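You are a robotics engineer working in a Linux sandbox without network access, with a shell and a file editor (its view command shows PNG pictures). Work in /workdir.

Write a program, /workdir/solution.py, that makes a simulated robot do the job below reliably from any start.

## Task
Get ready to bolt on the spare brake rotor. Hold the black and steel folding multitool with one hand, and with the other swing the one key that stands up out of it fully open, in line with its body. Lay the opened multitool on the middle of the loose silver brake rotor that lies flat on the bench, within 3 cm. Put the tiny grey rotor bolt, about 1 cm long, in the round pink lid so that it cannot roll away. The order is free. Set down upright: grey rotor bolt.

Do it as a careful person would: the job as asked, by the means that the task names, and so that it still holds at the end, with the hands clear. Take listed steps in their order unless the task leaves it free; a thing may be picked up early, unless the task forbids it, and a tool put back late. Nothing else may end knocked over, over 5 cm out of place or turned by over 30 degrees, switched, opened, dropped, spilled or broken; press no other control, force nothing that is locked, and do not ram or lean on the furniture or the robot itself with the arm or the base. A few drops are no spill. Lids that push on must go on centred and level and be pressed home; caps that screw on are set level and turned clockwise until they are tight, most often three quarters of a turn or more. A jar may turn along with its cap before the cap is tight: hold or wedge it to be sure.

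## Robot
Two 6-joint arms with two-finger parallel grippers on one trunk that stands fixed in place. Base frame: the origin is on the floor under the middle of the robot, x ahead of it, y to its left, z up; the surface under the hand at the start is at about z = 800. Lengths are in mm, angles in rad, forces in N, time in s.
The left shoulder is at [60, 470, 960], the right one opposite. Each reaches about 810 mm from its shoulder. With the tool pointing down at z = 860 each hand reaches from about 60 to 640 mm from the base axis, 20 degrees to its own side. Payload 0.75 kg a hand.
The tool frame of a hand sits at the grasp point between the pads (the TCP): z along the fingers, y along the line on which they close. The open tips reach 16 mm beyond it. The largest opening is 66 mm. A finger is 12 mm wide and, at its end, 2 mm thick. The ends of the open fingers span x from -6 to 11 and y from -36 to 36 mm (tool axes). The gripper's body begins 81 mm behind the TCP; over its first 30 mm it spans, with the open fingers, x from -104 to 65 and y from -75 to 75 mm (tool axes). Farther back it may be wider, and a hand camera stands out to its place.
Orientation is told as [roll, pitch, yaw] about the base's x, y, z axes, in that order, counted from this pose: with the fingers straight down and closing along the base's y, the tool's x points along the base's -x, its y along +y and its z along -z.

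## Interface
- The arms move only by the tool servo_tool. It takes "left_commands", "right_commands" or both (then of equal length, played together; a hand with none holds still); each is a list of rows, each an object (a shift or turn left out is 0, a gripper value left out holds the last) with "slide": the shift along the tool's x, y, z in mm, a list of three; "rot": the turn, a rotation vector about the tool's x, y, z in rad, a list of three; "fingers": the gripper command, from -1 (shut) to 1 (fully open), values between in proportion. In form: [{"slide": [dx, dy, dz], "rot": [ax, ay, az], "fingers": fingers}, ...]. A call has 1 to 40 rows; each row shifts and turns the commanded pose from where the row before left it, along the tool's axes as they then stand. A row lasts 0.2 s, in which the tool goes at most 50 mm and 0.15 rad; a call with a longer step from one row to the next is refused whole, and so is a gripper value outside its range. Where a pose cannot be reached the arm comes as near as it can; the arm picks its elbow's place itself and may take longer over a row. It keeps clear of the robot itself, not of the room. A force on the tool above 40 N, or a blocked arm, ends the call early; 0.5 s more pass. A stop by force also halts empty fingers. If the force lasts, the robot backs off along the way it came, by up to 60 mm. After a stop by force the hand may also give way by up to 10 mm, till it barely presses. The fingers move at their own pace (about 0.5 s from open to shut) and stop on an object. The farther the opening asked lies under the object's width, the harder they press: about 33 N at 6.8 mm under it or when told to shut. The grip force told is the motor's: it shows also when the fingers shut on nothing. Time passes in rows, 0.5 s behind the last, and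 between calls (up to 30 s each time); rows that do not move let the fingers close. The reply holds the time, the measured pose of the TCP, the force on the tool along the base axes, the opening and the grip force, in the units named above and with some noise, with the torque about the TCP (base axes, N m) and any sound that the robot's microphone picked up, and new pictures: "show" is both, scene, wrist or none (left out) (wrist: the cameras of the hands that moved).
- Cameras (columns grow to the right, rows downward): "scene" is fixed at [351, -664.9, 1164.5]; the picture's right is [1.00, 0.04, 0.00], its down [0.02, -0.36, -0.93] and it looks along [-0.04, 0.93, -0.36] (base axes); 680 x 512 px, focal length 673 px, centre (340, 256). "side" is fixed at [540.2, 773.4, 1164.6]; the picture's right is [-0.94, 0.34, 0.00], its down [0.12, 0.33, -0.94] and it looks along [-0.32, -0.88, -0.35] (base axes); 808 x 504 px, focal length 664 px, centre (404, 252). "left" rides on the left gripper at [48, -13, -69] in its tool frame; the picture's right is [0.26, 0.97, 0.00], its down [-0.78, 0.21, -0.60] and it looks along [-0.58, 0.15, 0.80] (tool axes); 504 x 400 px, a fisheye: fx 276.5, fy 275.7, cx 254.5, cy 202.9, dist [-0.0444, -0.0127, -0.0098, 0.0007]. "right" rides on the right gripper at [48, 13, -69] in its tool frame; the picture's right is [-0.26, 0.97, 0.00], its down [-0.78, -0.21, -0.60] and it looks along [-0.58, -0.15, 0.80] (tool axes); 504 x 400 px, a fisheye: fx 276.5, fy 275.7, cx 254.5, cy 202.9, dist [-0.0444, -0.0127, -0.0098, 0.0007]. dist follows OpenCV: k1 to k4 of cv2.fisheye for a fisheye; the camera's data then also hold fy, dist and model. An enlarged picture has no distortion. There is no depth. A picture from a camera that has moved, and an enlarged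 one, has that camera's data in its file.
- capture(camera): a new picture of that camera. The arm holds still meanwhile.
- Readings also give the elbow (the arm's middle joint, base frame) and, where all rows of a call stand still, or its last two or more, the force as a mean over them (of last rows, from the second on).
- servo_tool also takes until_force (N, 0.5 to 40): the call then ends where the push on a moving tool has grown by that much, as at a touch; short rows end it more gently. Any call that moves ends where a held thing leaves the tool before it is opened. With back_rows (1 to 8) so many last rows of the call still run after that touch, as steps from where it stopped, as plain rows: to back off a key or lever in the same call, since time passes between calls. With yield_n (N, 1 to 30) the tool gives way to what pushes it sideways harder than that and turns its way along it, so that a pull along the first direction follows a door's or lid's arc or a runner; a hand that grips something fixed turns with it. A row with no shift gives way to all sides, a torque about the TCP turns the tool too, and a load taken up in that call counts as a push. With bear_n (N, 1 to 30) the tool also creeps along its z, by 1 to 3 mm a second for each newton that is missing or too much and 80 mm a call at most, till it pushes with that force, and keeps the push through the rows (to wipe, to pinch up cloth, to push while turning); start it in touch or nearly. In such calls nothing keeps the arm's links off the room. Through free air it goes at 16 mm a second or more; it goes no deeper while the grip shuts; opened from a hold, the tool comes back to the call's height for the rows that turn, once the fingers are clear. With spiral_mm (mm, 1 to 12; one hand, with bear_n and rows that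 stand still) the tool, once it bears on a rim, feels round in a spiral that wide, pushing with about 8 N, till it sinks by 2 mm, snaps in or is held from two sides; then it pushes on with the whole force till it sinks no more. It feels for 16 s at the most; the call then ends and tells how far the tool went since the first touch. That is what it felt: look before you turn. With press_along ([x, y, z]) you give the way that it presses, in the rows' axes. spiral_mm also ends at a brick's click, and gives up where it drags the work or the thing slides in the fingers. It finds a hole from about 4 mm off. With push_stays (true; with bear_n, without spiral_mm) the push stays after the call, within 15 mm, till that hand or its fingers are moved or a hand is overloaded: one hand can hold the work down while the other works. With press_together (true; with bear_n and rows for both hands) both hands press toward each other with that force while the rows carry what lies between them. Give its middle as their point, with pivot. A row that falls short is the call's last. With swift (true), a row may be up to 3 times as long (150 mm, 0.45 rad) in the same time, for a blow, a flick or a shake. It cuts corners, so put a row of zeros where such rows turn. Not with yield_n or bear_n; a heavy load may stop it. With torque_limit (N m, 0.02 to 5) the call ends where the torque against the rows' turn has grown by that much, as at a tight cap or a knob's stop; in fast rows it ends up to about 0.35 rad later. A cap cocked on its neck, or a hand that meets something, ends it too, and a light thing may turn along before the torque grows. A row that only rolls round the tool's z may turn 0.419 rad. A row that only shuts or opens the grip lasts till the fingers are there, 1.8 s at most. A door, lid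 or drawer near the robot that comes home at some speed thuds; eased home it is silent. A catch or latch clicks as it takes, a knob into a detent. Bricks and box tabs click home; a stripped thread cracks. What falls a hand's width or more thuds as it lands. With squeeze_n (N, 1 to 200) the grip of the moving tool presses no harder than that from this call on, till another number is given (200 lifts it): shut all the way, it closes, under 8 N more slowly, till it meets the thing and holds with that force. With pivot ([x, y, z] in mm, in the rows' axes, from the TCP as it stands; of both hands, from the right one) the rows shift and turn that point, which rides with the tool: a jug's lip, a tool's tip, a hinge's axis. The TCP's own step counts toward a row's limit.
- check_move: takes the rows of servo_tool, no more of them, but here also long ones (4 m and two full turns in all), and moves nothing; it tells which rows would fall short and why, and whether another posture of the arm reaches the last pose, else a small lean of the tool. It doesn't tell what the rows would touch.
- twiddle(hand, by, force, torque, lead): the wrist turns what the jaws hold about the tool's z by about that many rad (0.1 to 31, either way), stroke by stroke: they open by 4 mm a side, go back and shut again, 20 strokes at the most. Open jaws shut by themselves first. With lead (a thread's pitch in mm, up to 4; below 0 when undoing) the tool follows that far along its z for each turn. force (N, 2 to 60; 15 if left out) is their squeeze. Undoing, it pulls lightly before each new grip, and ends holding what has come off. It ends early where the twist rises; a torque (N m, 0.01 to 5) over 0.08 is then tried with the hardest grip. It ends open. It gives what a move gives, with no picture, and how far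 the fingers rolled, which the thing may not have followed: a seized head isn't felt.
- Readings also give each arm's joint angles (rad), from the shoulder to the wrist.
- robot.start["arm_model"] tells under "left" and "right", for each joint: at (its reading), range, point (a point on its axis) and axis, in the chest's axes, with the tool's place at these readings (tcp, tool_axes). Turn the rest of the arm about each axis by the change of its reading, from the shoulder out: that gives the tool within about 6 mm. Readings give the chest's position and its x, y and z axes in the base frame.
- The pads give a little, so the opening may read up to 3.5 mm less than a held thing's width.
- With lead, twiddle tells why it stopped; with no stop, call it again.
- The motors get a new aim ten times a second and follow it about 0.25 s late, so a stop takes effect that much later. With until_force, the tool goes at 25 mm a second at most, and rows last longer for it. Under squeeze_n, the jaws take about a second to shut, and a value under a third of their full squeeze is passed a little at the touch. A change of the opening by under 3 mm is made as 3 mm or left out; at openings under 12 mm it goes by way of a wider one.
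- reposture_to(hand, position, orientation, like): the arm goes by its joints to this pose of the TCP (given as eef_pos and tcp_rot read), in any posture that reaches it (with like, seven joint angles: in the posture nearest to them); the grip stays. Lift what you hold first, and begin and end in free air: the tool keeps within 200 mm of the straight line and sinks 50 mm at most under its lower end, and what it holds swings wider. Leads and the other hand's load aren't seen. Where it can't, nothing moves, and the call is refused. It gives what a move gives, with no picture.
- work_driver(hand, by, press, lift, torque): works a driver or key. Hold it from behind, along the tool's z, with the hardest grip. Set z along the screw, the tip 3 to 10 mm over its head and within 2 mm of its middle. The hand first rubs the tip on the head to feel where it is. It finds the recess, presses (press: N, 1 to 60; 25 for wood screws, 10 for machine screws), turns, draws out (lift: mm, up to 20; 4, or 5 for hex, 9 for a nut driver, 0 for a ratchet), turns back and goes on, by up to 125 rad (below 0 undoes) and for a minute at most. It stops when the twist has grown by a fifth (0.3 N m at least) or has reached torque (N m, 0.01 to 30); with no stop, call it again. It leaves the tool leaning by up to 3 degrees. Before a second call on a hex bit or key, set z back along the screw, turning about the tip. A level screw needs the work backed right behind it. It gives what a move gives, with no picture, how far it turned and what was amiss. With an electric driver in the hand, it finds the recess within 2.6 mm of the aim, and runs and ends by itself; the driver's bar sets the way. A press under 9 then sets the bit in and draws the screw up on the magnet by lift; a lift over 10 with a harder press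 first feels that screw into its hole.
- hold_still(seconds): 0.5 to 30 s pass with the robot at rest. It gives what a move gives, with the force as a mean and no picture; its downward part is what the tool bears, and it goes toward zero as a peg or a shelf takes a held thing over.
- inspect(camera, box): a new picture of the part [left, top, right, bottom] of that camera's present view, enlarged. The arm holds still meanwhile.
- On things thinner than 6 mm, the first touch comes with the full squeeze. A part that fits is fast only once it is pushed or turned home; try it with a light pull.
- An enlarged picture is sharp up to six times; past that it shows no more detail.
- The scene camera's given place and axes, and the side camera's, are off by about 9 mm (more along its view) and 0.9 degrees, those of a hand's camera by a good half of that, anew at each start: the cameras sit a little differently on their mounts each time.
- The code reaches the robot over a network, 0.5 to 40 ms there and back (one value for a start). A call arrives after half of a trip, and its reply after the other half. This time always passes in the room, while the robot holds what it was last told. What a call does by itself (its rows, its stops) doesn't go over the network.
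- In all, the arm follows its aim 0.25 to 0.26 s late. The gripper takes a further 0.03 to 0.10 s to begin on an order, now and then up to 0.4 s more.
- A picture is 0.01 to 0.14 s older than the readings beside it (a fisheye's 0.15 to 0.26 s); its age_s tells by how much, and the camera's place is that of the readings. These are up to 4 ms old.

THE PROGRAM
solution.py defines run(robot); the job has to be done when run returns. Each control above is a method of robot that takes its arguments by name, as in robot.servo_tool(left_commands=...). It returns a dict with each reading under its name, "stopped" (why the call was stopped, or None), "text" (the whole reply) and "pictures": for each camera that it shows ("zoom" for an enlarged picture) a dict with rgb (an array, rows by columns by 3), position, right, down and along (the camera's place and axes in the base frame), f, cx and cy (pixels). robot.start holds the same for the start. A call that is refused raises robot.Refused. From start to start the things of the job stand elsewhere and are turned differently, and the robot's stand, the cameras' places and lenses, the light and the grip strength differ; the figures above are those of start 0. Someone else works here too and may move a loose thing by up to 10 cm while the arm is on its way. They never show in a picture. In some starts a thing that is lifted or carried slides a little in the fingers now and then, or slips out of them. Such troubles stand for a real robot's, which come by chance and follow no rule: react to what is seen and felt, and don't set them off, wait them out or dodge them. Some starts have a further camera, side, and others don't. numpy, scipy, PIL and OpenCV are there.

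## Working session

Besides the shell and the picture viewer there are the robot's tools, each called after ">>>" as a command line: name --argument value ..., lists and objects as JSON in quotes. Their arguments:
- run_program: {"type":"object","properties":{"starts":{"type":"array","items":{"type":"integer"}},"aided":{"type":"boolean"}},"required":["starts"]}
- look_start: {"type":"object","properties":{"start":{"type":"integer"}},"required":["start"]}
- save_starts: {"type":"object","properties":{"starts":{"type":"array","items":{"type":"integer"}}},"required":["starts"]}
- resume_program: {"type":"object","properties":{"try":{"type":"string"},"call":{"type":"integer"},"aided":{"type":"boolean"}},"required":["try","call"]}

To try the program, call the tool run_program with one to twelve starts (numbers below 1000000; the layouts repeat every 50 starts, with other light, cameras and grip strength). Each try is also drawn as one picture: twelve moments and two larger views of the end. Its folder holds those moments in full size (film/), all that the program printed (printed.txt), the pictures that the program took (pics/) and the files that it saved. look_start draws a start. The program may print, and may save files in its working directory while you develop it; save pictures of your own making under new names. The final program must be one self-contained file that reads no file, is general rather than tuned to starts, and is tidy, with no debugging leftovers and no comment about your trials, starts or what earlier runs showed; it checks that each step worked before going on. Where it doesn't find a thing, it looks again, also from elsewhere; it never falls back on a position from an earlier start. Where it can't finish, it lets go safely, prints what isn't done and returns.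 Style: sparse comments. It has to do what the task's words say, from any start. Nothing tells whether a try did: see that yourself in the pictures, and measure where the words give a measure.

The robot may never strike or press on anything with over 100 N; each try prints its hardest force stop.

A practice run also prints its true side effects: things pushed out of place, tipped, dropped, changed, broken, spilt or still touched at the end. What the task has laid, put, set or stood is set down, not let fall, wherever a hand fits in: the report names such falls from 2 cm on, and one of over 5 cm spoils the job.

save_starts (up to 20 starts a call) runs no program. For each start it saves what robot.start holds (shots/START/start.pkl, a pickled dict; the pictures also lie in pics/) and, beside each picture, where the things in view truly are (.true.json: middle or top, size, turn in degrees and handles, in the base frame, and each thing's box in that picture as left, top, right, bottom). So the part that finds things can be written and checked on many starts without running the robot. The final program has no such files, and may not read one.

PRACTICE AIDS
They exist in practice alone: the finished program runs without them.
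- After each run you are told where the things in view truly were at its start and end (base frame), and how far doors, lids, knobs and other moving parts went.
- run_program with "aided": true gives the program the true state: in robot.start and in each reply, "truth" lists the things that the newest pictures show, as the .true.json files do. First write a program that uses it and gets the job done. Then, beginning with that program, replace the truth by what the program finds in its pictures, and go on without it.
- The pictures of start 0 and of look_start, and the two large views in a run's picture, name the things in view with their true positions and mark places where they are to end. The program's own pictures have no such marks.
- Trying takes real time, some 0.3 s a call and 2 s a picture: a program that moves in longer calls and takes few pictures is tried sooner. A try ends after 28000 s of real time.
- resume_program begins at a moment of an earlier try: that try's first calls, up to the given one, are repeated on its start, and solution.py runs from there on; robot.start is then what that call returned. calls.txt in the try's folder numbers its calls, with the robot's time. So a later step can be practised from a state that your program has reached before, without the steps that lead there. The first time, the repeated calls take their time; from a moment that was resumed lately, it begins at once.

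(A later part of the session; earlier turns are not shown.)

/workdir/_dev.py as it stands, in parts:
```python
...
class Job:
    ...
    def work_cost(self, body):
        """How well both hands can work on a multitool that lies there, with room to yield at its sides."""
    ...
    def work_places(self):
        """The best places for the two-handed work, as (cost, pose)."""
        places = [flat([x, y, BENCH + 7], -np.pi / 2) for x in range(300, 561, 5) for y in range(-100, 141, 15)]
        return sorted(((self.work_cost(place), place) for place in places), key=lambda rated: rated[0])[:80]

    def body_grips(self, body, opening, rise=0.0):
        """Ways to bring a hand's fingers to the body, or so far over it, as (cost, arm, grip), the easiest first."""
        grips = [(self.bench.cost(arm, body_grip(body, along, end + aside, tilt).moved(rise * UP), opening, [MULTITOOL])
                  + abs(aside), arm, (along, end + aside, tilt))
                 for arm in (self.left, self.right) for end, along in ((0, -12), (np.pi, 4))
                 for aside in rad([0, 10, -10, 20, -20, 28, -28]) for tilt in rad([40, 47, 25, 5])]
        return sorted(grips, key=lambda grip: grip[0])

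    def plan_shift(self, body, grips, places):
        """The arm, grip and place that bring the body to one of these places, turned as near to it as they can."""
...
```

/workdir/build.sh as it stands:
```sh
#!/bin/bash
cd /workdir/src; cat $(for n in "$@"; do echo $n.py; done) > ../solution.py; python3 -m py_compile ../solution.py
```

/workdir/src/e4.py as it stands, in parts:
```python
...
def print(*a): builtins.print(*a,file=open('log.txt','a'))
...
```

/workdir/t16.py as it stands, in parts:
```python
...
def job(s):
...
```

```bash
cd /workdir && sed -n 520,640p src/d_job.py; cat src/c_arm.py
```

```text
            behind = (push(body, angle).p - arm.hand.p) @ frame
            force = np.clip(force + 0.5 * behind, [0, -6, -6], [30, 6, 6])
            if last == end or (angle == end and behind[0] < 2) or norm(behind[1:]) > 14:
                break
            if behind[0] > 8 and angle < end:
                angle -= step / 2
        arm.relax()
        self.bench.known[MULTITOOL] = body
        self.strokes += 1

    def swing_key(self):
        arm, holder, bench = self.right, self.left, self.bench
        for _ in range(7):
            arm.travel(key_cross(bench.known[MULTITOOL], rad(90)) @ Pose([25, 0, -70]), CROSS)
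            angle, clarity = bench.key(arm)
            if clarity < 0.4:
                raise Trouble("the key is not to be seen")
            if self.fully_open(angle):
                break
            brace = 4 * np.sin(angle) * heading(holder.azimuth(holder.hand.p) + np.pi / 2)  # the way it yields most
            holder.follow([holder.hand] * 3, push=brace - 14 * UP)
            if angle < rad(112):
                body = bench.follow_up(arm, MULTITOOL, 12)
                arm.go(backed(key_cross(body, angle, 6), 30), 12, within=4)
                arm.go(key_cross(body, angle, 6), 10, within=4)
                self.stroke(body, key_cross, angle, rad(130), rad(12))
            else:
                angle = min(angle, rad(173))
                body = self.close_in(arm, MULTITOOL, lambda pose: key_fork(pose, angle, 4), FORK, (50, 12))
                arm.go(key_fork(body, angle, 2), 8, within=(1.3, 2, 2))
                self.stroke(body, key_fork, angle, rad(186), rad(9))
                self.key_home = True
            arm.go(backed(arm.hand, 25), 10, within=12)
            holder.relax()
        else:
            raise Trouble("the key does not open")
        arm.park()
        self.check_hold(holder)

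    def rotor_place(self, arm):
        def cost(place):
            key_end = place(HINGE + [[KEY_LENGTH, 0, -2]])
            there = self.bench.cost(arm, place @ arm.held.inverse(), 58, [MULTITOOL, ROTOR], key_end)
            return max(0.3, there) + 0.1 * abs(wrap(place.yaw - (arm.hand @ arm.held).yaw))

        rotor = self.bench.known[ROTOR].p
        yaws = arm.azimuth(rotor) + rad(np.arange(-90, 91, 10))
        return min((flat(rotor + 9 * UP, yaw) @ Pose([-6, 0, 0]) for yaw in yaws), key=cost)

    def multitool_step(self, act):
        bench, left = self.bench, self.left
        near_left = MULTITOOL in bench.known and bench.known[MULTITOOL].p[1] > -20
        arm = self.use(left if near_left else self.right)
        body = bench.find(arm, MULTITOOL)
        if bench.troubles:  # the lid may have come into the way
            bench.spot(arm, LID, body.p, 150)
        opened = self.fully_open(self.see_key(arm) + rad(1))
        body = bench.known[MULTITOOL]
        if opened and ROTOR in bench.known and apart(body.p, bench.known[ROTOR].p) < 60:
            rotor = bench.spot(arm, ROTOR, bench.known[ROTOR].p, 35)
            if rotor and apart(body.p, rotor.p) < 20:
                return True
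        if not act:
            return False
        places = self.work_places()
        cost = bench.cost(left, body_grip(body), 58, [MULTITOOL, ROTOR]) if opened else self.work_cost(body)
        if cost > np.clip(places[0][0] + 0.4, 0.8, 1.1):
            return self.shift(body, places)
        self.use(self.right)
        bench.find(self.use(left), ROTOR)
        self.take_body(left)
        if not opened:
            self.swing_key()
        for _ in range(2):
            self.carry(left, self.rotor_place(left) @ left.held.inverse())
            bench.spot(left, ROTOR, bench.known[ROTOR].p, 110)
        self.put_down(left, self.level_goal(left, self.rotor_place(left)))

    # ------------------------------------------------------------ all together

    def persist(self, step):
        """Repeats the step till it sees its goal met, and tells whether it had to act."""
        trouble = Trouble("it did not come out as it should")
        for count in range(ROUNDS + 1):
            try:
                if step(act=count < ROUNDS):
                    return count > 0
            except self.faults as error:
                trouble = error
                self.bench.troubles += 1
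                self.recover()
        raise trouble

    def run(self):
        """Work on one goal may undo the other, so that one is looked at again."""
        steps = {"the bolt upright in the lid": self.bolt_step,
                 "the opened multitool on the rotor": self.multitool_step}
        undone = {}
        for count, goal in enumerate(list(steps) * 3):
            try:
                if goal not in undone and not self.persist(steps[goal]) and count:
                    break
            except self.faults as trouble:
                undone[goal] = trouble
        self.recover()
        for goal, trouble in undone.items():
            print(f"Not done: {goal}, because {trouble}.")


def run(robot):
    Job(robot).run()


# ---------------------------------------------------------------- arms

class Trouble(Exception):
    """A step did not work."""


TOOL_ON_ARM = turn([0, np.pi / 2, 0])
TIPS = Pose([4.0, 0.0, 16.0])
WIDE = 66.0
PAD = 6.0  # half a finger's width
CRUISE = BENCH + 90
FINE = (1.3, 0.5, 1.0)
# How far each joint trails its aim, going down and going up, at mid reach, and the change of that for each mm more.
JOINT_LAG = np.array([[-2, 0, -17, -4, -4, -4], [2, 44, -1, 4, 4, 4]]) / 1e3
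JOINT_LAG_SLOPE = np.array([[0, 15, -25, 0, 0, 0], [0, 85, -15, 0, 0, 0]]) / 1e6
JOINT_STIFFNESS = np.array([250.0, 300.0, 300.0, 60.0, 60.0, 60.0]) * 1000
HOUSING = np.vstack([block((-25, 25), (-75, 75), (-85,))] + [
    block((x,), (-25, 25), (z,)) for x, z in ((55, -78), (64, -100), (-65, -102), (-105, -118), (-117, -138))])


def hand_axes(yaw, tilt=0.0):
    """Fingers down, then leant by tilt toward the heading yaw, which is the side away from the hand's camera."""
    return turn(UP * yaw) @ TOOL_DOWN @ turn([0, -tilt, 0])


def backed(hand, distance):
    return hand.moved(-distance * hand.R[:, 2])


class Arm:
    """Moves the hand's frame, making up for the joints' friction and for the error of the readings."""

    def __init__(self, robot, name, landmark):
        self.robot, self.name, self.landmark = robot, name, landmark
        model = robot.start["arm_model"][name]
        shoulder, elbow, wrist, tcp = np.array([*(model["point"][k] for k in (1, 3, 5)), model["tcp"]])
        self.shoulder = shoulder + robot.start["chest position"]
        self.links = norm(elbow - shoulder), norm(wrist - elbow), norm(tcp - wrist)
        self.errors = np.zeros(12)  # of the six joints' readings, the camera's three angles and the hand's place
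        self.doubt = np.diag(np.append(rad([1, 1, 1.3, 2, 2, 2, 0.5, 0.5, 0.5]), [0, 0, 1]) ** 2)
        self.lags = JOINT_LAG.copy()
        self.read(robot.start)
        self.lens = View(robot.start["pictures"][name])
        self.mount = self.hand.inverse() @ self.lens.camera
        self.aligned = False
        self.load = self.held = self.other = None
        self.sync()

    def sync(self):
        """Rows are only steps. This names a pose outright, so that the robot's aim is known."""
        aim = self.tcp_at(self.q + self.lags_at(self.q).mean(0))
        angles = Rotation.from_matrix(aim.R @ TOOL_DOWN).as_euler("xyz")
        try:
            reply = self.robot.reposture_to(hand=self.name, position=aim.p.tolist(), orientation=angles.tolist(),
                                            like=self.posture)
        except self.robot.Refused:
            self.aim = self.tcp
        else:
            self.read(reply)
            self.aim = self.tcp if reply["stopped"] else aim

    def read(self, reply):
        axes = Rotation.from_euler("xyz", reply[self.name + "_tcp_rot"]).as_matrix() @ TOOL_DOWN
        self.tcp = Pose(reply[self.name + "_eef_pos"], axes)
        self.q, self.posture = self.joints(self.tcp), list(reply[self.name + "_joint angles"])
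        self.width = reply[self.name + "_gripper_width"]

    def hand_with(self, errors):
        return (self.tcp_at(self.q + errors[:6]) @ TIPS).moved(errors[9:])

    def camera_with(self, errors):
        return self.hand_with(errors) @ Pose(R=turn(errors[6:9])) @ self.mount

    @property
    def hand(self):
        return self.hand_with(self.errors)

    @property
    def camera(self):
        return self.camera_with(self.errors)

    def azimuth(self, point):
        return bearing(point - self.shoulder)

    def joints(self, tcp):
        upper, fore, hand = self.links
        span = tcp.p - hand * tcp.R[:, 2] - self.shoulder
        reach = np.clip(norm(span), 50, upper + fore - 4)
        swing = bearing(span)
        lift = np.arcsin(span[2] / norm(span)) + np.arccos((upper ** 2 + reach ** 2 - fore ** 2) / (2 * upper * reach))
        elbow = np.arccos((reach ** 2 - upper ** 2 - fore ** 2) / (2 * upper * fore))
        w = (turn(UP * swing) @ turn([0, elbow - lift, 0])).T @ tcp.R @ TOOL_ON_ARM.T
        wrist = np.arctan2(w[1, 0], -w[2, 0]), np.arccos(np.clip(w[0, 0], -1, 1)), np.arctan2(w[0, 1], w[0, 2])
        return np.array([swing, lift, elbow, *wrist])

    def tcp_at(self, q):
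        upper, fore, hand = self.links
        a = turn(UP * q[0]) @ turn([0, -q[1], 0])
        b = a @ turn([0, q[2], 0])
        axes = b @ turn([q[3], 0, 0]) @ turn([0, q[4], 0]) @ turn([q[5], 0, 0]) @ TOOL_ON_ARM
        return Pose(self.shoulder + upper * a[:, 0] + fore * b[:, 0] + hand * axes[:, 2], axes)

    def lags_at(self, q):
        reach = self.links[0] * np.cos(q[1]) + self.links[1] * np.cos(q[2] - q[1])
        return self.lags + (reach - 450) * JOINT_LAG_SLOPE

    def tcp_for(self, hand):
        return hand.moved(-self.errors[9:]) @ TIPS.inverse()

    def slopes(self, q):
        """How the tool shifts with each joint."""
        return np.array([self.tcp_at(q + step).p - self.tcp_at(q - step).p for step in np.eye(6) / 2000]) * 1000

    def miss(self, q):
        """The turns of the three large joints that would bring the tool to where q puts it."""
        return np.append(np.linalg.solve(self.slopes(q)[:3].T, self.tcp_at(q).p - self.tcp.p), np.zeros(3))

    def strain(self, hand):
        """0 for an easy pose, 1 at the edge of what the arm holds well. Nearly straight, it reads false forces."""
        tcp = self.tcp_for(hand)
        reach = norm(tcp.p - self.links[2] * tcp.R[:, 2] - self.shoulder)
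        twist, pitch, roll = np.abs(self.joints(tcp) - self.errors[:6])[3:]
        return max(0, (reach - 520) / 70, (reach - 570) / 20, (240 - reach) / 80, (twist - 1.1) / 0.5,
                   (0.6 - pitch) / 0.35, (pitch - 1.6) / 0.2, (roll - 2.6) / 0.3)

    def send(self, aims, opening=None):
        rows = []
        for aim, width in zip(aims, np.broadcast_to(opening, len(aims))):
            step = self.aim.inverse() @ aim
            spin = turn_of(step.R)
            n = int(max(norm(step.p) / 49, norm(spin) / 0.148)) + 1
            fingers = {} if width is None else {"fingers": float(np.clip(2 * width / WIDE - 1, -1, 1))}
            rows += [{"slide": (turn(-spin * k / n) @ step.p / n).tolist(), "rot": (spin / n).tolist(), **fingers}
                     for k in range(n)]
            self.aim = aim
        for i in range(0, len(rows), 40):
            reply = self.robot.servo_tool(**{self.name + "_commands": rows[i:i + 40]})
            self.read(reply)
            self.other.read(reply)
            if reply["stopped"]:
                self.aim, self.other.aim = self.tcp, self.other.tcp
                raise Trouble(f"the {self.name} arm {reply['stopped']}")
            if "out of reach" in reply["text"]:
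                self.aim = self.tcp
                raise Trouble(f"the {self.name} arm fell short")

    def follow(self, hands, opening=None, push=None, trim=False):
        """Each joint's aim leads it by the lag that its friction causes. Moves without a push teach these lags."""
        q, lead, aims = self.q, np.zeros(6), []
        for hand in hands:
            before, q = q, self.joints(self.tcp_for(hand)) - self.errors[:6]
            if q[4] < min(0.15, self.q[4] - 0.02):
                raise Trouble(f"the {self.name} wrist would lock")
            low, high = self.lags_at(q)
            lead = np.clip(lead + (60 * self.miss(q) if trim else 20 * (q - before)) / (high - low), -1, 1)
            rest = q + (low + high) / 2 + (0 if push is None else self.slopes(q) @ push / JOINT_STIFFNESS)
            aims.append(self.tcp_at(rest + lead * (high - low) / 2))
        self.send(aims + [aims[-1], self.tcp_at(rest)], opening)
        if push is None:
            self.lags += 0.5 * np.array([lead == -1, lead == 1]) * np.clip(self.miss(q), -0.012, 0.012)
            self.lags[1] = np.maximum(self.lags[1], self.lags[0] + 0.4 * (JOINT_LAG[1] - JOINT_LAG[0]))

    def path(self, start, goal, speed=30.0):
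        """The fingers' ends go straight while the wrist's joints turn evenly, so that the wrist never locks."""
        a, b = (self.joints(hand @ TIPS.inverse()) for hand in (start, goal))
        n = int(1.4 * max(norm(goal.p - start.p) / speed, np.abs(b - a).max() / 0.14)) + 2
        hands = []
        for share in (1 - np.cos(np.pi * np.arange(1, n) / n)) / 2:
            q, point = a + share * (b - a), start.p + share * (goal.p - start.p)
            for _ in range(3):
                slopes = self.slopes(q)[:3]
                q[:3] += np.linalg.solve(slopes @ slopes.T + 900 * np.eye(3), slopes @ (point - self.tcp_at(q)(TIPS.p)))
            hands.append(Pose(point, self.tcp_at(q).R))
        return hands + [goal]

    def go(self, goal, speed=30.0, opening=None, within=6.0):
        """within: the error allowed along the hand's x, y and z."""
        self.follow(self.path(self.hand, goal, speed), opening)
        for _ in range(12):
            error = (goal.p - self.hand.p) @ goal.R
            off = np.abs(error) > within
            if not off.any():
                return
            if off[0] or off[2] or abs(error[1]) > 2.5:
                self.follow([goal], trim=True)
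            else:
                self.send([self.aim.moved(error[1] * self.aim.R[:, 1])] * 2)
        if norm(goal.p - self.hand.p) > 3 * np.max(within):
            raise Trouble(f"the {self.name} hand does not get to its place")

    def short_of(self, hand, distance):
        """That far back along the fingers, and swung as far toward upright as the arm needs."""
        upright = np.cross(hand.R[:, 2], -UP)
        poses = [backed(Pose(hand.p, turn(share * upright) @ hand.R), distance)
                 for share in np.linspace(0, min(distance / 80, 1), 6)]
        return min(poses, key=lambda pose: max(self.strain(pose), 0.9))

    def travel(self, goal, opening=WIDE):
        """Goes there clear of all that stands on the bench, leaving and arriving along the fingers."""
        def high(hand):
            return self.short_of(hand, max(0, CRUISE - hand.p[2]) / -hand.R[2, 2])

        if self.hand.p[2] < CRUISE - 10:
            self.go(high(self.hand), within=12)
        self.go(high(goal), opening=opening)
        if goal.p[2] < CRUISE:
            self.go(goal, 20, within=3)

    def park(self):
        goal = Pose([280, 0.87 * self.shoulder[1], BENCH + 200], hand_axes(0))
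        if norm(goal.p - self.hand.p) > 20:
            self.travel(goal)

    def facing(self, point, distance, tilt, aside=0.0):
        """An easy pose that points at the point from that far, leant and turned aside about so much."""
        leans = sorted(np.arange(0.05, 0.95, 0.05), key=lambda lean: abs(lean - tilt))
        poses = [backed(Pose(point, hand_axes(self.azimuth(point) + share * aside, lean)), distance)
                 for lean in leans for share in (1, 0.6, 0)]
        return min(poses, key=lambda pose: max(self.strain(pose), 0.5))

    def grip(self, *openings):
        self.send([self.aim] * len(openings), openings)

    def relax(self):
        self.follow([self.hand], push=0 * UP)

    def touch_down(self, goal):
        """Lowers the hand at goal till it rests on something. The higher that is, the harder it makes sure."""
        self.go(goal.moved(6 * UP), 6, within=1.5)
        for depth in np.arange(-3, 14, 1.5):
            before = self.hand.p[2]
            self.follow([goal.moved(-depth * UP)], push=0 * UP)
            above = self.hand.p[2] - goal.p[2]
            stays = abs(before - self.hand.p[2]) < 0.6 and depth + min(above, 1.5) > 3.2
            if stays or (self.load and depth > 2 and depth + above > 4.5):
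                return
        raise Trouble(f"the {self.name} hand finds nothing to rest on")

    def fingers(self):
        return placed(finger_parts(self.width - 1, -1, 62, HIDDEN), self.hand)

    def look(self, point, radius):
        """A picture from the hand's camera, enlarged as far as the radius round the point allows."""
        lens = self.lens
        lens.camera = self.camera
        half = max(1.05 * lens.scale(point) * radius, 30)
        if half > 125:
            return View(self.robot.capture(camera=self.name)["pictures"][self.name], lens.camera)
        middle = np.clip(lens.project(point), half, [lens.w - half, lens.h - half])
        box = [int(x) for x in (*(middle - half), *(middle + half))]
        return View(self.robot.inspect(camera=self.name, box=box)["pictures"]["zoom"], lens.camera)

    def find_own_tips(self, poses):
        """Corrects the camera's place on the hand, by looking at the fingers from these poses till they show well."""
        found = []
        for pose in poses:
            self.travel(pose)
            view = self.look(self.hand.p, self.width / 2 + 12)
            parts = finger_parts(self.width, 0, 24, BLACK) + finger_parts(self.width, 22, 60, HIDDEN)
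            for shift in (0 * UP, *block((-5, 5), (-5, 5), (-7, 7))):
                tips, share = fit(view, parts, self.hand @ Pose(shift), [8, 8, 8, .012, .012, .012], 30)
                found.append((tips.inverse() @ view.camera, share))
            mount, share = strongest(found)
            if share > 0.78:
                break
        if share < 0.5:
            raise Trouble(f"the {self.name} camera does not make out its fingers")
        self.mount = mount

    def learn(self, seen, height, wobble):
        """A Kalman step on the arm's errors, from a thing that lies level at that height, seen so by the camera."""
        def miss(errors):
            pose = self.camera_with(errors) @ seen
            return np.append(pose.R[:2, 2], pose.p[2] - height)

        self.doubt[11, 11] += 1.0
        now = miss(self.errors)
        slope = np.transpose([miss(self.errors + step) - now for step in np.eye(12) / 1e4]) * 1e4
        noise = np.array([wobble, wobble, norm(seen.p) / 200])
        weight = np.linalg.inv(slope @ self.doubt @ slope.T + np.diag(noise ** 2))
        if now @ weight @ now < 25:
            gain = self.doubt @ slope.T @ weight
            self.errors -= gain @ now
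            self.doubt -= gain @ slope @ self.doubt

    def feel_floor(self, goal, height):
        """Learns how high the hand is, by a light touch of the open fingers on a surface at that height."""
        self.touch_down(goal)
        self.errors[11] += height - self.hand(block((-PAD, PAD), (-self.width / 2, self.width / 2), (0,)))[:, 2].min()
```

```bash
cd /workdir && cat src/a_geom.py src/b_view.py; cat t45.py; cat lg.sh ev.sh
```

```text
"""Stands the rotor bolt in the pink lid, opens the multitool's key with both hands and lays the multitool on the rotor.

Things are found by fitting their shapes to the pictures. Lengths are in mm, angles in rad, forces in N.
"""
import cv2
import numpy as np
from scipy.spatial.transform import Rotation

BENCH = 800.0
UP = np.array([0.0, 0.0, 1.0])
TOOL_DOWN = np.diag([-1.0, 1.0, -1.0])
rad = np.radians
norm = np.linalg.norm


def turn(vector):
    return cv2.Rodrigues(np.asarray(vector, float))[0]


def turn_of(matrix):
    return Rotation.from_matrix(matrix).as_rotvec()


def unit(vector):
    return np.asarray(vector, float) / norm(vector)


def wrap(angle):
    return (angle + np.pi) % (2 * np.pi) - np.pi


def strongest(pairs):
    return max(pairs, key=lambda pair: pair[1])


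def cheapest(options):
    return min(options, key=lambda option: option[0])


def heading(angle):
    return np.array([np.cos(angle), np.sin(angle), 0.0])


def bearing(vector):
    return np.arctan2(vector[1], vector[0])


class Pose:
    def __init__(self, p=(0, 0, 0), R=np.eye(3)):
        self.p, self.R = np.array(p, float), np.array(R, float)

    def __call__(self, points):
        return np.asarray(points, float) @ self.R.T + self.p

    def __matmul__(self, other):
        return Pose(self(other.p), self.R @ other.R)

    def inverse(self):
        return Pose(-self.R.T @ self.p, self.R.T)

    def moved(self, shift):
        return Pose(self.p + shift, self.R)

    @property
    def yaw(self):
        return bearing(self.R[:, 0])

    @property
    def tilt(self):
        return np.arccos(np.clip(self.R[2, 2], -1, 1))


def on_bench(point):
    return np.array([point[0], point[1], BENCH])


def apart(a, b):
    return norm(np.subtract(a, b)[..., :2], axis=-1)


def flat(p, yaw=0.0):
    return Pose(p, turn(UP * yaw))


# ---------------------------------------------------------------- pictures

class View:
    """A picture with its camera."""

    def __init__(self, data, camera=None):
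        self.rgb = data["rgb"]
        self.h, self.w = self.rgb.shape[:2]
        self.camera = camera or Pose(data["position"], np.transpose([data["right"], data["down"], data["along"]]))
        self.f = np.array([data["f"], data.get("fy", data["f"])], float)
        self.centre = np.array([data["cx"], data["cy"]], float) - 0.5
        self.dist = data["dist"] if data.get("model") == "fisheye" else None
        r, g, b = np.moveaxis(np.log(self.rgb.astype(np.float32) + 8), -1, 0)
        self.tones = np.dstack([(r + g + b) / 3, b - r, r + b - 2 * g])  # light, grey, pink
        self.smooth = cv2.GaussianBlur(self.tones, (0, 0), 0.8)

    @property
    def eye(self):
        return self.camera.p

    def project(self, points):
        c = (np.asarray(points, float) - self.eye) @ self.camera.R
        if self.dist is None:
            return self.centre + self.f * c[..., :2] / np.maximum(c[..., 2:], 1.0)
        r = np.maximum(norm(c[..., :2], axis=-1, keepdims=True), 1e-9)
        angle = np.minimum(np.arctan2(r, c[..., 2:]), 1.3)
        bent = angle * (1 + sum(k * angle ** (2 * i + 2) for i, k in enumerate(self.dist)))
        return self.centre + self.f * c[..., :2] * bent / r

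    def ray(self, pixel):
        d = (np.asarray(pixel, float) - self.centre) / self.f
        if self.dist is not None:
            d = cv2.fisheye.undistortPoints(d.reshape(1, 1, 2), np.eye(3), np.array(self.dist, float)).ravel()
        return self.camera.R @ unit(np.append(d, 1.0))

    def inside(self, pixels, margin=2):
        u, v = pixels[..., 0], pixels[..., 1]
        ok = (u > margin) & (v > margin) & (u < self.w - 1 - margin) & (v < self.h - 1 - margin)
        if self.dist is not None:
            ok &= norm((pixels - self.centre) / self.f, axis=-1) < 0.9
        return ok

    def scale(self, point):
        """Pixels for a millimetre at that point."""
        d = np.asarray(point, float) - self.eye
        return self.f[0] / (norm(d) if self.dist is not None else max(d @ self.camera.R[:, 2], 1.0))


def sample(image, pixels, mode=cv2.INTER_LINEAR):
    pixels = np.asarray(pixels, np.float32)
    grid = pixels.reshape(len(pixels), -1, 2)
    out = cv2.remap(image, grid, None, mode, borderMode=cv2.BORDER_REPLICATE)
    return out.reshape(pixels.shape[:-1] + image.shape[2:])


# ---------------------------------------------------------------- shapes, as lists of convex parts

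WOOD, BLACK, STEEL, SILVER, PINK, GREY, LID_FLOOR, HIDDEN = range(8)
# Against the wood. The lid's floor stands out less from steel than its pink would say, since steel mirrors it.
TONES = np.array([[0, 0, 0], [-0.8, 0.55, 0.1], [0.3, 0.45, 0.05], [0, 0.55, 0.1], [-0.2, 0.15, 1.1],
                  [-0.3, 0.35, 0.08], [0.33, 0.25, 0.43], [0, 0, 0]], np.float32)
TONE_WEIGHT = np.array([1.0, 2.5, 1.5], np.float32)


def ring(centre, axis, radius, n=20):
    axis = unit(axis)
    u = unit(np.cross(axis, UP if abs(axis[2]) < 0.9 else [1.0, 0, 0]))
    a = np.linspace(0, 2 * np.pi, n, endpoint=False)[:, None]
    return np.asarray(centre, float) + radius * (np.cos(a) * u + np.sin(a) * np.cross(axis, u))


def rod(a, b, radius, n=20):
    axis = np.subtract(b, a)
    return np.vstack([ring(a, axis, radius, n), ring(b, axis, radius, n)])


def block(xs, ys, zs):
    return np.array([[x, y, z] for x in xs for y in ys for z in zs], float)


# The multitool's frame: x toward the hinge of the standing key, z up, origin in the middle of the body.
HINGE = np.array([31.0, 8.1, 0.0])
KEY_LENGTH = 50.0


def key_way(angle):
    return np.array([-np.cos(angle), 0.0, np.sin(angle)])


def multitool_parts():
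    parts = []
    for side in (-1, 1):
        ys = (side * 16.6, side * 19.5)
        parts += [(block((x, x + 13.5), ys, (-5.8, 5.8)), BLACK) for x in np.arange(-27, 27, 13.5)]
        for x in (-31, 31):
            parts.append((rod([x, ys[0], 0], [x, ys[1], 0], 7.0), BLACK))
            parts.append((rod([x, ys[1], 0], [x, side * 20.9, 0], 4.2), STEEL))
    for slot, radius in enumerate((1.65, 2.2, 2.25, 2.75, None, 1.35)):
        y, x = 5.4 * slot - 13.5, -31 if slot % 2 else 31
        parts.append((rod([x, y - 2.3, 0], [x, y + 2.3, 0], 5.9), STEEL))
        parts.append((rod([-x, y - 2.5, 0], [-x, y + 2.5, 0], 4.0), BLACK))
        if radius:
            ends = np.sign(x) * np.linspace(25, -18, 4)
            parts += [(rod([a, y, 0], [b, y, 0], radius, 8), STEEL) for a, b in zip(ends, ends[1:])]
    return parts


BOLT_FOOT, BOLT_LYING = 8.6, 4.3  # the height of its head's middle
BOLT_HEAD = ((-1.4, 3.6), (-0.8, 4.3), (0.0, 4.5), (1.0, 4.2), (1.8, 3.5), (2.3, 2.6))


class Thing:
    """rests: how it may lie on the bench. cell: the grain of a search. freedom: the error that a search leaves.
    wobble: the error of its tilt as a picture tells it.
    bulk: what the hands keep off, as rings of (middle, inner radius, outer radius, height)."""

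    def __init__(self, name, parts, rests, cell, freedom, wobble, bulk):
        self.name, self.parts, self.rests, self.cell = name, parts, rests, cell
        self.freedom, self.wobble, self.bulk = freedom, wobble, bulk
        self.corners = np.vstack([points for points, _ in parts])
        self.radius = norm(self.corners, axis=1).max()


LID = Thing("pink lid", [(rod(0 * UP, 12 * UP, 97.5, 72), PINK)], [Pose()], 3.0, [20, 20, 12, .08, .08, .001], 0.025,
            [(0 * UP, 86, 98, 12)])
ROTOR = Thing("brake rotor", [(rod(0 * UP, 2 * UP, 80, 72), SILVER), (ring(2.0 * UP, UP, 62.6, 48), WOOD),
                              (ring(2.1 * UP, UP, 30, 32), SILVER), (ring(2.2 * UP, UP, 17), WOOD)],
              [Pose()], 2.5, [20, 20, 12, .08, .08, .001], 0.01, [(0 * UP, 0, 80, 2)])
MULTITOOL = Thing("multitool", multitool_parts(), [flat(7 * UP, yaw) for yaw in rad(np.arange(0, 180, 10))], 1.3,
                  [6, 6, 6, .05, .05, .1], 0.03, [([x, 0, 0], 0, 26, 14) for x in (-20, 20)] + [(HINGE, 0, 20, 55)])
BOLT = Thing("bolt", [(rod(-BOLT_FOOT * UP, -UP, 2.3), GREY),
                      (np.vstack([ring(z * UP, UP, r, 24) for z, r in BOLT_HEAD]), GREY),
                      (ring(2.4 * UP, UP, 1.8, 12), BLACK)],
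             [Pose(BOLT_FOOT * UP)] + [flat(BOLT_LYING * UP, yaw) @ Pose(R=turn([0, rad(74), 0]))
                                       for yaw in rad(np.arange(0, 360, 30))],
             0.6, [3, 3, 3, .1, .1, .4], None, [(0 * UP, 0, 15, 16)])


def finger_parts(width, start, end, stuff):
    """A stretch of both fingers in the hand's frame, whose origin lies midway between their ends."""
    finger = np.vstack([block((-4.85 - 0.364 * d, 4.85 + 0.171 * d), (0.102 * d, 1.7 + 0.514 * d), (-d,))
                        for d in (start, end)])
    return [((finger + [0, width / 2 - 0.2, 0]) * [1, side, 1], stuff) for side in (-1, 1)]


def placed(parts, pose):
    return [(pose(points), stuff) for points, stuff in parts]


def paint(parts, eye, project, shape):
    """Index of the nearest part at each pixel (-1: none), and each part's outline."""
    index = np.full(shape, -1, np.int16)
    hulls = {}
    for i in np.argsort([-norm(points.mean(0) - eye) for points, _ in parts]):
        pixels = np.clip(project(parts[i][0]), -3000, 3000)
        hulls[i] = cv2.convexHull(pixels.astype(np.float32), returnPoints=False).ravel()
        cv2.fillConvexPoly(index, np.round(pixels[hulls[i]] * 8).astype(np.int32), int(i), shift=3)
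    return index, hulls


def edges(view, parts, ground=WOOD, spacing=3.0):
    """Visible borders between unlike stuffs: points in space, outward normals in the picture, tone steps."""
    index, hulls = paint(parts, view.eye, view.project, (view.h, view.w))
    stuffs = np.array([stuff for _, stuff in parts] + [ground])
    points, ahead, owner = [], [], []
    for i, hull in hulls.items():
        loop = parts[i][0][np.append(hull, hull[0])]
        run = np.append(0, np.cumsum(norm(np.diff(view.project(loop), axis=0), axis=1)))
        if stuffs[i] == HIDDEN or not spacing < run[-1] < 20000:
            continue
        at = np.arange(spacing / 2, run[-1], spacing)
        points.append(np.stack([np.interp(at, run, c) for c in loop.T], -1))
        ahead.append(np.stack([np.interp(at + 0.2, run, c) for c in loop.T], -1))
        owner.append(np.full(len(at), i))
    if not points:
        return np.zeros((0, 3)), np.zeros((0, 2)), np.zeros((0, 3))
    points, owner = np.vstack(points), np.concatenate(owner)
    pixels = view.project(points)
    along = view.project(np.vstack(ahead)) - pixels
    normals = along[:, ::-1] * [1, -1] / np.maximum(norm(along, axis=1, keepdims=True), 1e-9)
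    inner = sample(index, pixels - normals, cv2.INTER_NEAREST)
    outer = stuffs[sample(index, pixels + 2.5 * normals, cv2.INTER_NEAREST)]
    keep = view.inside(pixels, 4) & (inner == owner) & (outer != stuffs[owner]) & (outer != HIDDEN)
    return points[keep], normals[keep], (TONES[outer] - TONES[stuffs[owner]])[keep]


def match_edges(view, points, normals, steps, reach):
    """Offset of the best fitting tone step along each normal, and its strength (1: as expected)."""
    offsets = np.arange(-reach - 2, reach + 3)
    profile = sample(view.smooth, view.project(points)[:, None] + offsets[:, None] * normals[:, None])
    weights = steps * TONE_WEIGHT ** 2
    profile = np.einsum("nkc,nc->nk", profile, weights / np.sum(weights * steps, 1, keepdims=True))
    rise = profile[:, 2:] - profile[:, :-2]
    favour = np.exp(-0.5 * (offsets[2:-2] / (0.8 * reach)) ** 2)
    best = np.argmax(np.minimum(rise[:, 1:-1], 0.8) * favour + 0.01 * rise[:, 1:-1], 1) + 1
    a, b, c = (rise[np.arange(len(best)), best + k] for k in (-1, 0, 1))
    fine = np.clip(0.5 * (c - a) / np.maximum(2 * b - a - c, 1e-3), -1, 1)
    return offsets[best + 1] + fine, 2 * b


def fit(view, parts, pose, freedom, slack, hidden=(), ground=WOOD):
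    """Moves the shape onto the picture's edges. freedom: expected error of x, y, z and of three turns;
    slack: that error in pixels. Returns the pose and the share of its edges that were found."""
    first, freedom, share = pose, np.array(freedom, float), 0.0
    for reach in np.geomspace(np.clip(slack, 4, 30), 1.8, 7).round().astype(int):
        points, normals, steps = edges(view, placed(parts, pose) + list(hidden), ground)
        if len(points) < 12:
            return pose, 0.0
        offset, strength = match_edges(view, points, normals, steps, reach)
        arm, pixels = points - pose.p, view.project(points)
        moves = [*np.eye(3), *(np.cross(axis, arm) for axis in np.eye(3))]
        slope = np.stack([np.sum((view.project(points + 0.01 * m) - pixels) * normals, 1) for m in moves], 1) * 100
        gone = np.append(pose.p - first.p, turn_of(pose.R @ first.R.T))
        step = np.zeros(6)
        for spread in (reach, reach / 2, reach / 3, reach / 4):
            miss = offset - slope @ step
            weight = np.clip(strength, 0, 1) / (1 + (miss / max(spread, 0.7)) ** 2) ** 2 / max(reach, 3)
            step = np.linalg.solve(slope.T @ (slope * weight[:, None]) + np.diag(freedom ** -2.0),
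                                   slope.T @ (offset * weight) - gone / freedom ** 2)
        pose = Pose(pose.p + step[:3], turn(step[3:]) @ pose.R)
        share = np.mean((np.abs(offset - slope @ step) < 1.5) & (strength > 0.3))
    return pose, share


def search(view, parts, rests, centre, radius, cell, hidden=(), count=1, ground=WOOD):
    """Likely poses of a shape within radius of centre, as (score, pose). rests: the ways in which it may lie."""
    shapes = [placed(parts, rest.moved(centre)) for rest in rests]
    level = np.vstack([points for points, _ in shapes[0]])[:, 2].mean()

    def from_above(points):
        rays = points - view.eye
        return (view.eye + rays * (level - view.eye[2]) / rays[:, 2:] - centre)[:, :2] / cell

    outlines = [from_above(np.vstack([points for points, _ in shape])) for shape in shapes]
    rim = np.ceil(np.abs(np.vstack(outlines)).max(0)).astype(int) + 5
    span = rim + int(radius / cell)
    xs, ys = np.meshgrid(*(centre[k] + cell * np.arange(-span[k], span[k] + 1) for k in (0, 1)))
    pixels = view.project(np.dstack([xs, ys, np.full(xs.shape, level)]))
    seen = view.inside(pixels)
    if hidden:
        seen &= sample(paint(hidden, view.eye, view.project, (view.h, view.w))[0], pixels, cv2.INTER_NEAREST) < 0
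    if seen.sum() < 50:
        return []
    image = sample(cv2.GaussianBlur(view.tones, (0, 0), max(0.3, 0.3 * cell * view.scale(centre))), pixels)
    image = np.where(seen[..., None], image - np.median(image[seen], 0), 0).astype(np.float32)
    image = cv2.GaussianBlur(image * TONE_WEIGHT, (0, 0), 1.0)
    tones = TONES[[stuff for _, stuff in parts] + [ground]] * TONE_WEIGHT
    scores = []
    for shape, outline in zip(shapes, outlines):
        low, high = np.floor(outline.min(0)).astype(int) - 4, np.ceil(outline.max(0)).astype(int) + 4
        index, _ = paint(shape, view.eye, lambda points: from_above(points) - low, (high - low + 1)[::-1])
        pattern = cv2.GaussianBlur(tones[index], (0, 0), 1.0)
        (left, top), (right, bottom) = rim + low, 2 * span - rim + high + 1
        area = image[top:bottom, left:right]
        gain = cv2.matchTemplate(area, pattern, cv2.TM_CCOEFF) / np.sum((pattern - pattern.mean((0, 1))) ** 2)
        scores.append(np.clip(gain / 0.7, 0, 1) * cv2.matchTemplate(area, pattern, cv2.TM_CCOEFF_NORMED))
    best, turned = np.max(scores, 0), np.argmax(scores, 0)
    found = []
    for _ in range(count):
        row, column = np.unravel_index(np.argmax(best), best.shape)
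        shift = cell * (np.array([column, row]) - int(radius / cell))
        found.append((best[row, column], rests[turned[row, column]].moved(centre + np.append(shift, 0))))
        cv2.circle(best, (int(column), int(row)), int(rim.min()), 0, -1)
    return found


def levelled(pose):
    """The correction of the world that lays this pose flat on the bench."""
    lean = turn(np.cross(pose.R[:, 2], UP))
    return Pose(on_bench(pose.p) - lean @ pose.p, lean)


def key_angle(view, body):
    """How far the key is open, and how clearly its two flanks show."""
    angles = rad(np.arange(45, 188, 1.0))
    ways = np.array([key_way(angle) for angle in angles])[:, None]
    along = np.append(np.arange(12, KEY_LENGTH, 2.0), KEY_LENGTH + np.arange(3, 10, 2.0))
    axis = body(HINGE + along[:, None] * ways)
    across = np.cross(ways @ body.R.T, axis - view.eye)
    across /= norm(across, axis=-1, keepdims=True)
    offsets = np.arange(-3.6, 3.7, 0.4)
    pixels = view.project(axis[:, :, None] + offsets[:, None] * across[:, :, None])
    profile = sample(view.smooth, pixels) * TONE_WEIGHT
    steps = norm(profile[:, :, 2:] - profile[:, :, :-2], axis=-1) * view.inside(pixels[:, :, 1:-1])
    flanks = np.minimum(np.minimum(steps[..., 1:6].max(-1), steps[..., -6:-1].max(-1)), 0.4) / 0.4
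    core = profile[:, :, 6:13].mean(2) - np.median(view.smooth, (0, 1)) * TONE_WEIGHT
    flanks *= np.clip((core[..., 0] + core[..., 1] + 0.6) / 0.8, 0, 1)  # steel, not a dark groove in the wood
    score = flanks[:, along < KEY_LENGTH].mean(1) - 0.4 * flanks[:, along > KEY_LENGTH].mean(1)
    score = np.convolve(score, [0.25, 0.5, 0.25], "same")
    return angles[np.argmax(score)], score.max()
from t16 import *
from t42 import lidgap
from multiprocessing import Pool
def one(s):
    J=job(s); b=J.bench.known[M.MULTITOOL]; pls=J.work_places()
    c=J.work_cost(b); G=J.body_grips(b,58); arm,grip,pl=J.plan_shift(b,G,pls); h=M.body_grip(b,*grip)
    how='shift'
    if c<=np.clip(pls[0][0]+0.4,0.8,1.1): pl=b; how='stay'
    return lidgap(J,pl),how,G[0][0],arm.strain(h),J.work_cost(pl),f'{s} lid {J.bench.known[M.LID].p[:2].astype(int)} mt {b.p[:2].astype(int)} cost {c:.2f} {how} {arm.name} {np.round(grip,2)} {pl.p[:2].astype(int)} cost {J.work_cost(pl):.2f} best {pls[0][0]:.2f} gap {lidgap(J,pl):.0f}'
if __name__=='__main__':
    r=Pool().map(one,range(50))
    for g in sorted(r,key=lambda g:-g[4])[:14]: print(g[-1])
    print('stay',sum(g[1]=='stay' for g in r))
    print('best grip',sorted([(round(g[2],2),s) for s,g in enumerate(r)])[-5:]); print('strain',sorted([(round(g[3],2),s) for s,g in enumerate(r)])[-5:])
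#!/bin/bash
# lg.sh RUN[_startS]: compact log
f=$(ls /workdir/runs/$(printf %03d ${1%%_*})_start${2:-*}/log.txt)
cat $f | sed 's/array//g; s/np.float64//g; s/  */ /g; s/\[ /[/g; s/\.0\b//g' | cut -c1-200
#!/bin/bash
# ev.sh RUN START: events only
./lg.sh $1 $2 | grep -v -e search -e '^ #' -e ' fit' -e '^FIND' -e '^KEY' -e '^PLAN' | sed 's/ err \[.*//; s/(//g; s/)//g; s/\. / /g; s/\.\]/]/g; s/ tilt 0//; s/SPOT //' | cut -c1-170
```

```bash
cd /workdir && cat > t46.py <<'EOF'
from t16 import *
from multiprocessing import Pool
def one(s):
    J=job(s); b=J.bench.known[M.MULTITOOL]; pls=J.work_places()
    c=J.work_cost(b); G=J.body_grips(b,58); arm,grip,pl=J.plan_shift(b,G,pls)
    return s,c,pls[0][0],J.work_cost(pl),pls[-1][0]
if __name__=='__main__':
    r=Pool().map(one,range(50))
    for g in sorted(r,key=lambda g:g[1])[:10]: print('%d cost %.2f best %.2f chosen %.2f worst %.2f'%g)
    print()
    for g in sorted(r,key=lambda g:-g[3])[:16]: print('%d cost %.2f best %.2f chosen %.2f worst %.2f'%g)
EOF
time python3 t46.py
```

```text
49 cost 0.15 best 0.10 chosen 0.16 worst 0.48
13 cost 0.15 best 0.13 chosen 0.13 worst 0.55
17 cost 0.36 best 0.16 chosen 0.20 worst 0.71
23 cost 0.44 best 0.16 chosen 0.25 worst 0.62
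12 cost 0.55 best 0.13 chosen 0.23 worst 0.57
44 cost 0.57 best 0.10 chosen 0.22 worst 0.32
2 cost 0.64 best 0.16 chosen 0.25 worst 0.58
22 cost 0.68 best 0.10 chosen 0.24 worst 0.33
45 cost 0.72 best 0.16 chosen 0.23 worst 0.65
38 cost 0.81 best 0.10 chosen 0.24 worst 0.35

40 cost 2.02 best 0.83 chosen 0.87 worst 1.85
5 cost 1.72 best 0.75 chosen 0.75 worst 1.41
34 cost 5.34 best 0.75 chosen 0.75 worst 1.39
14 cost 3.10 best 0.59 chosen 0.66 worst 1.15
28 cost 6.50 best 0.65 chosen 0.65 worst 1.65
15 cost 5.37 best 0.53 chosen 0.59 worst 1.42
29 cost 1.15 best 0.59 chosen 0.59 worst 1.23
21 cost 1.42 best 0.53 chosen 0.53 worst 1.32
39 cost 7.30 best 0.35 chosen 0.41 worst 0.94
42 cost 2.33 best 0.35 chosen 0.41 worst 0.73
24 cost 1.20 best 0.35 chosen 0.36 worst 0.91
35 cost 6.50 best 0.31 chosen 0.31 worst 0.77
32 cost 1.33 best 0.30 chosen 0.30 worst 0.88
6 cost 5.57 best 0.29 chosen 0.29 worst 0.72
2 cost 0.64 best 0.16 chosen 0.25 worst 0.58
7 cost 2.18 best 0.16 chosen 0.25 worst 0.64
real	0m33.720s
user	0m59.427s
sys	0m0.283s
```

```bash
cd /workdir && rm -rf src_bak50 && cp -r src src_bak50 && ./build.sh a_geom b_view c_arm d_job && cp solution.py solution_v50.py && wc solution.py && awk 'length>120' solution.py | wc -l && grep -n -E "print|open\(|import |truth|pickle|start[0-9]|imwrite|save" solution.py; python3 -m pyflakes solution.py 2>&1 | head
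```

```text
 1295  8010 64640 solution.py
0
5:import cv2
6:import numpy as np
7:from scipy.spatial.transform import Rotation
1154:    def fully_open(self, angle):
1202:            if self.fully_open(angle):
1241:        opened = self.fully_open(self.see_key(arm) + rad(1))
1291:            print(f"Not done: {goal}, because {trouble}.")
python3.13: No module named pyflakes
```

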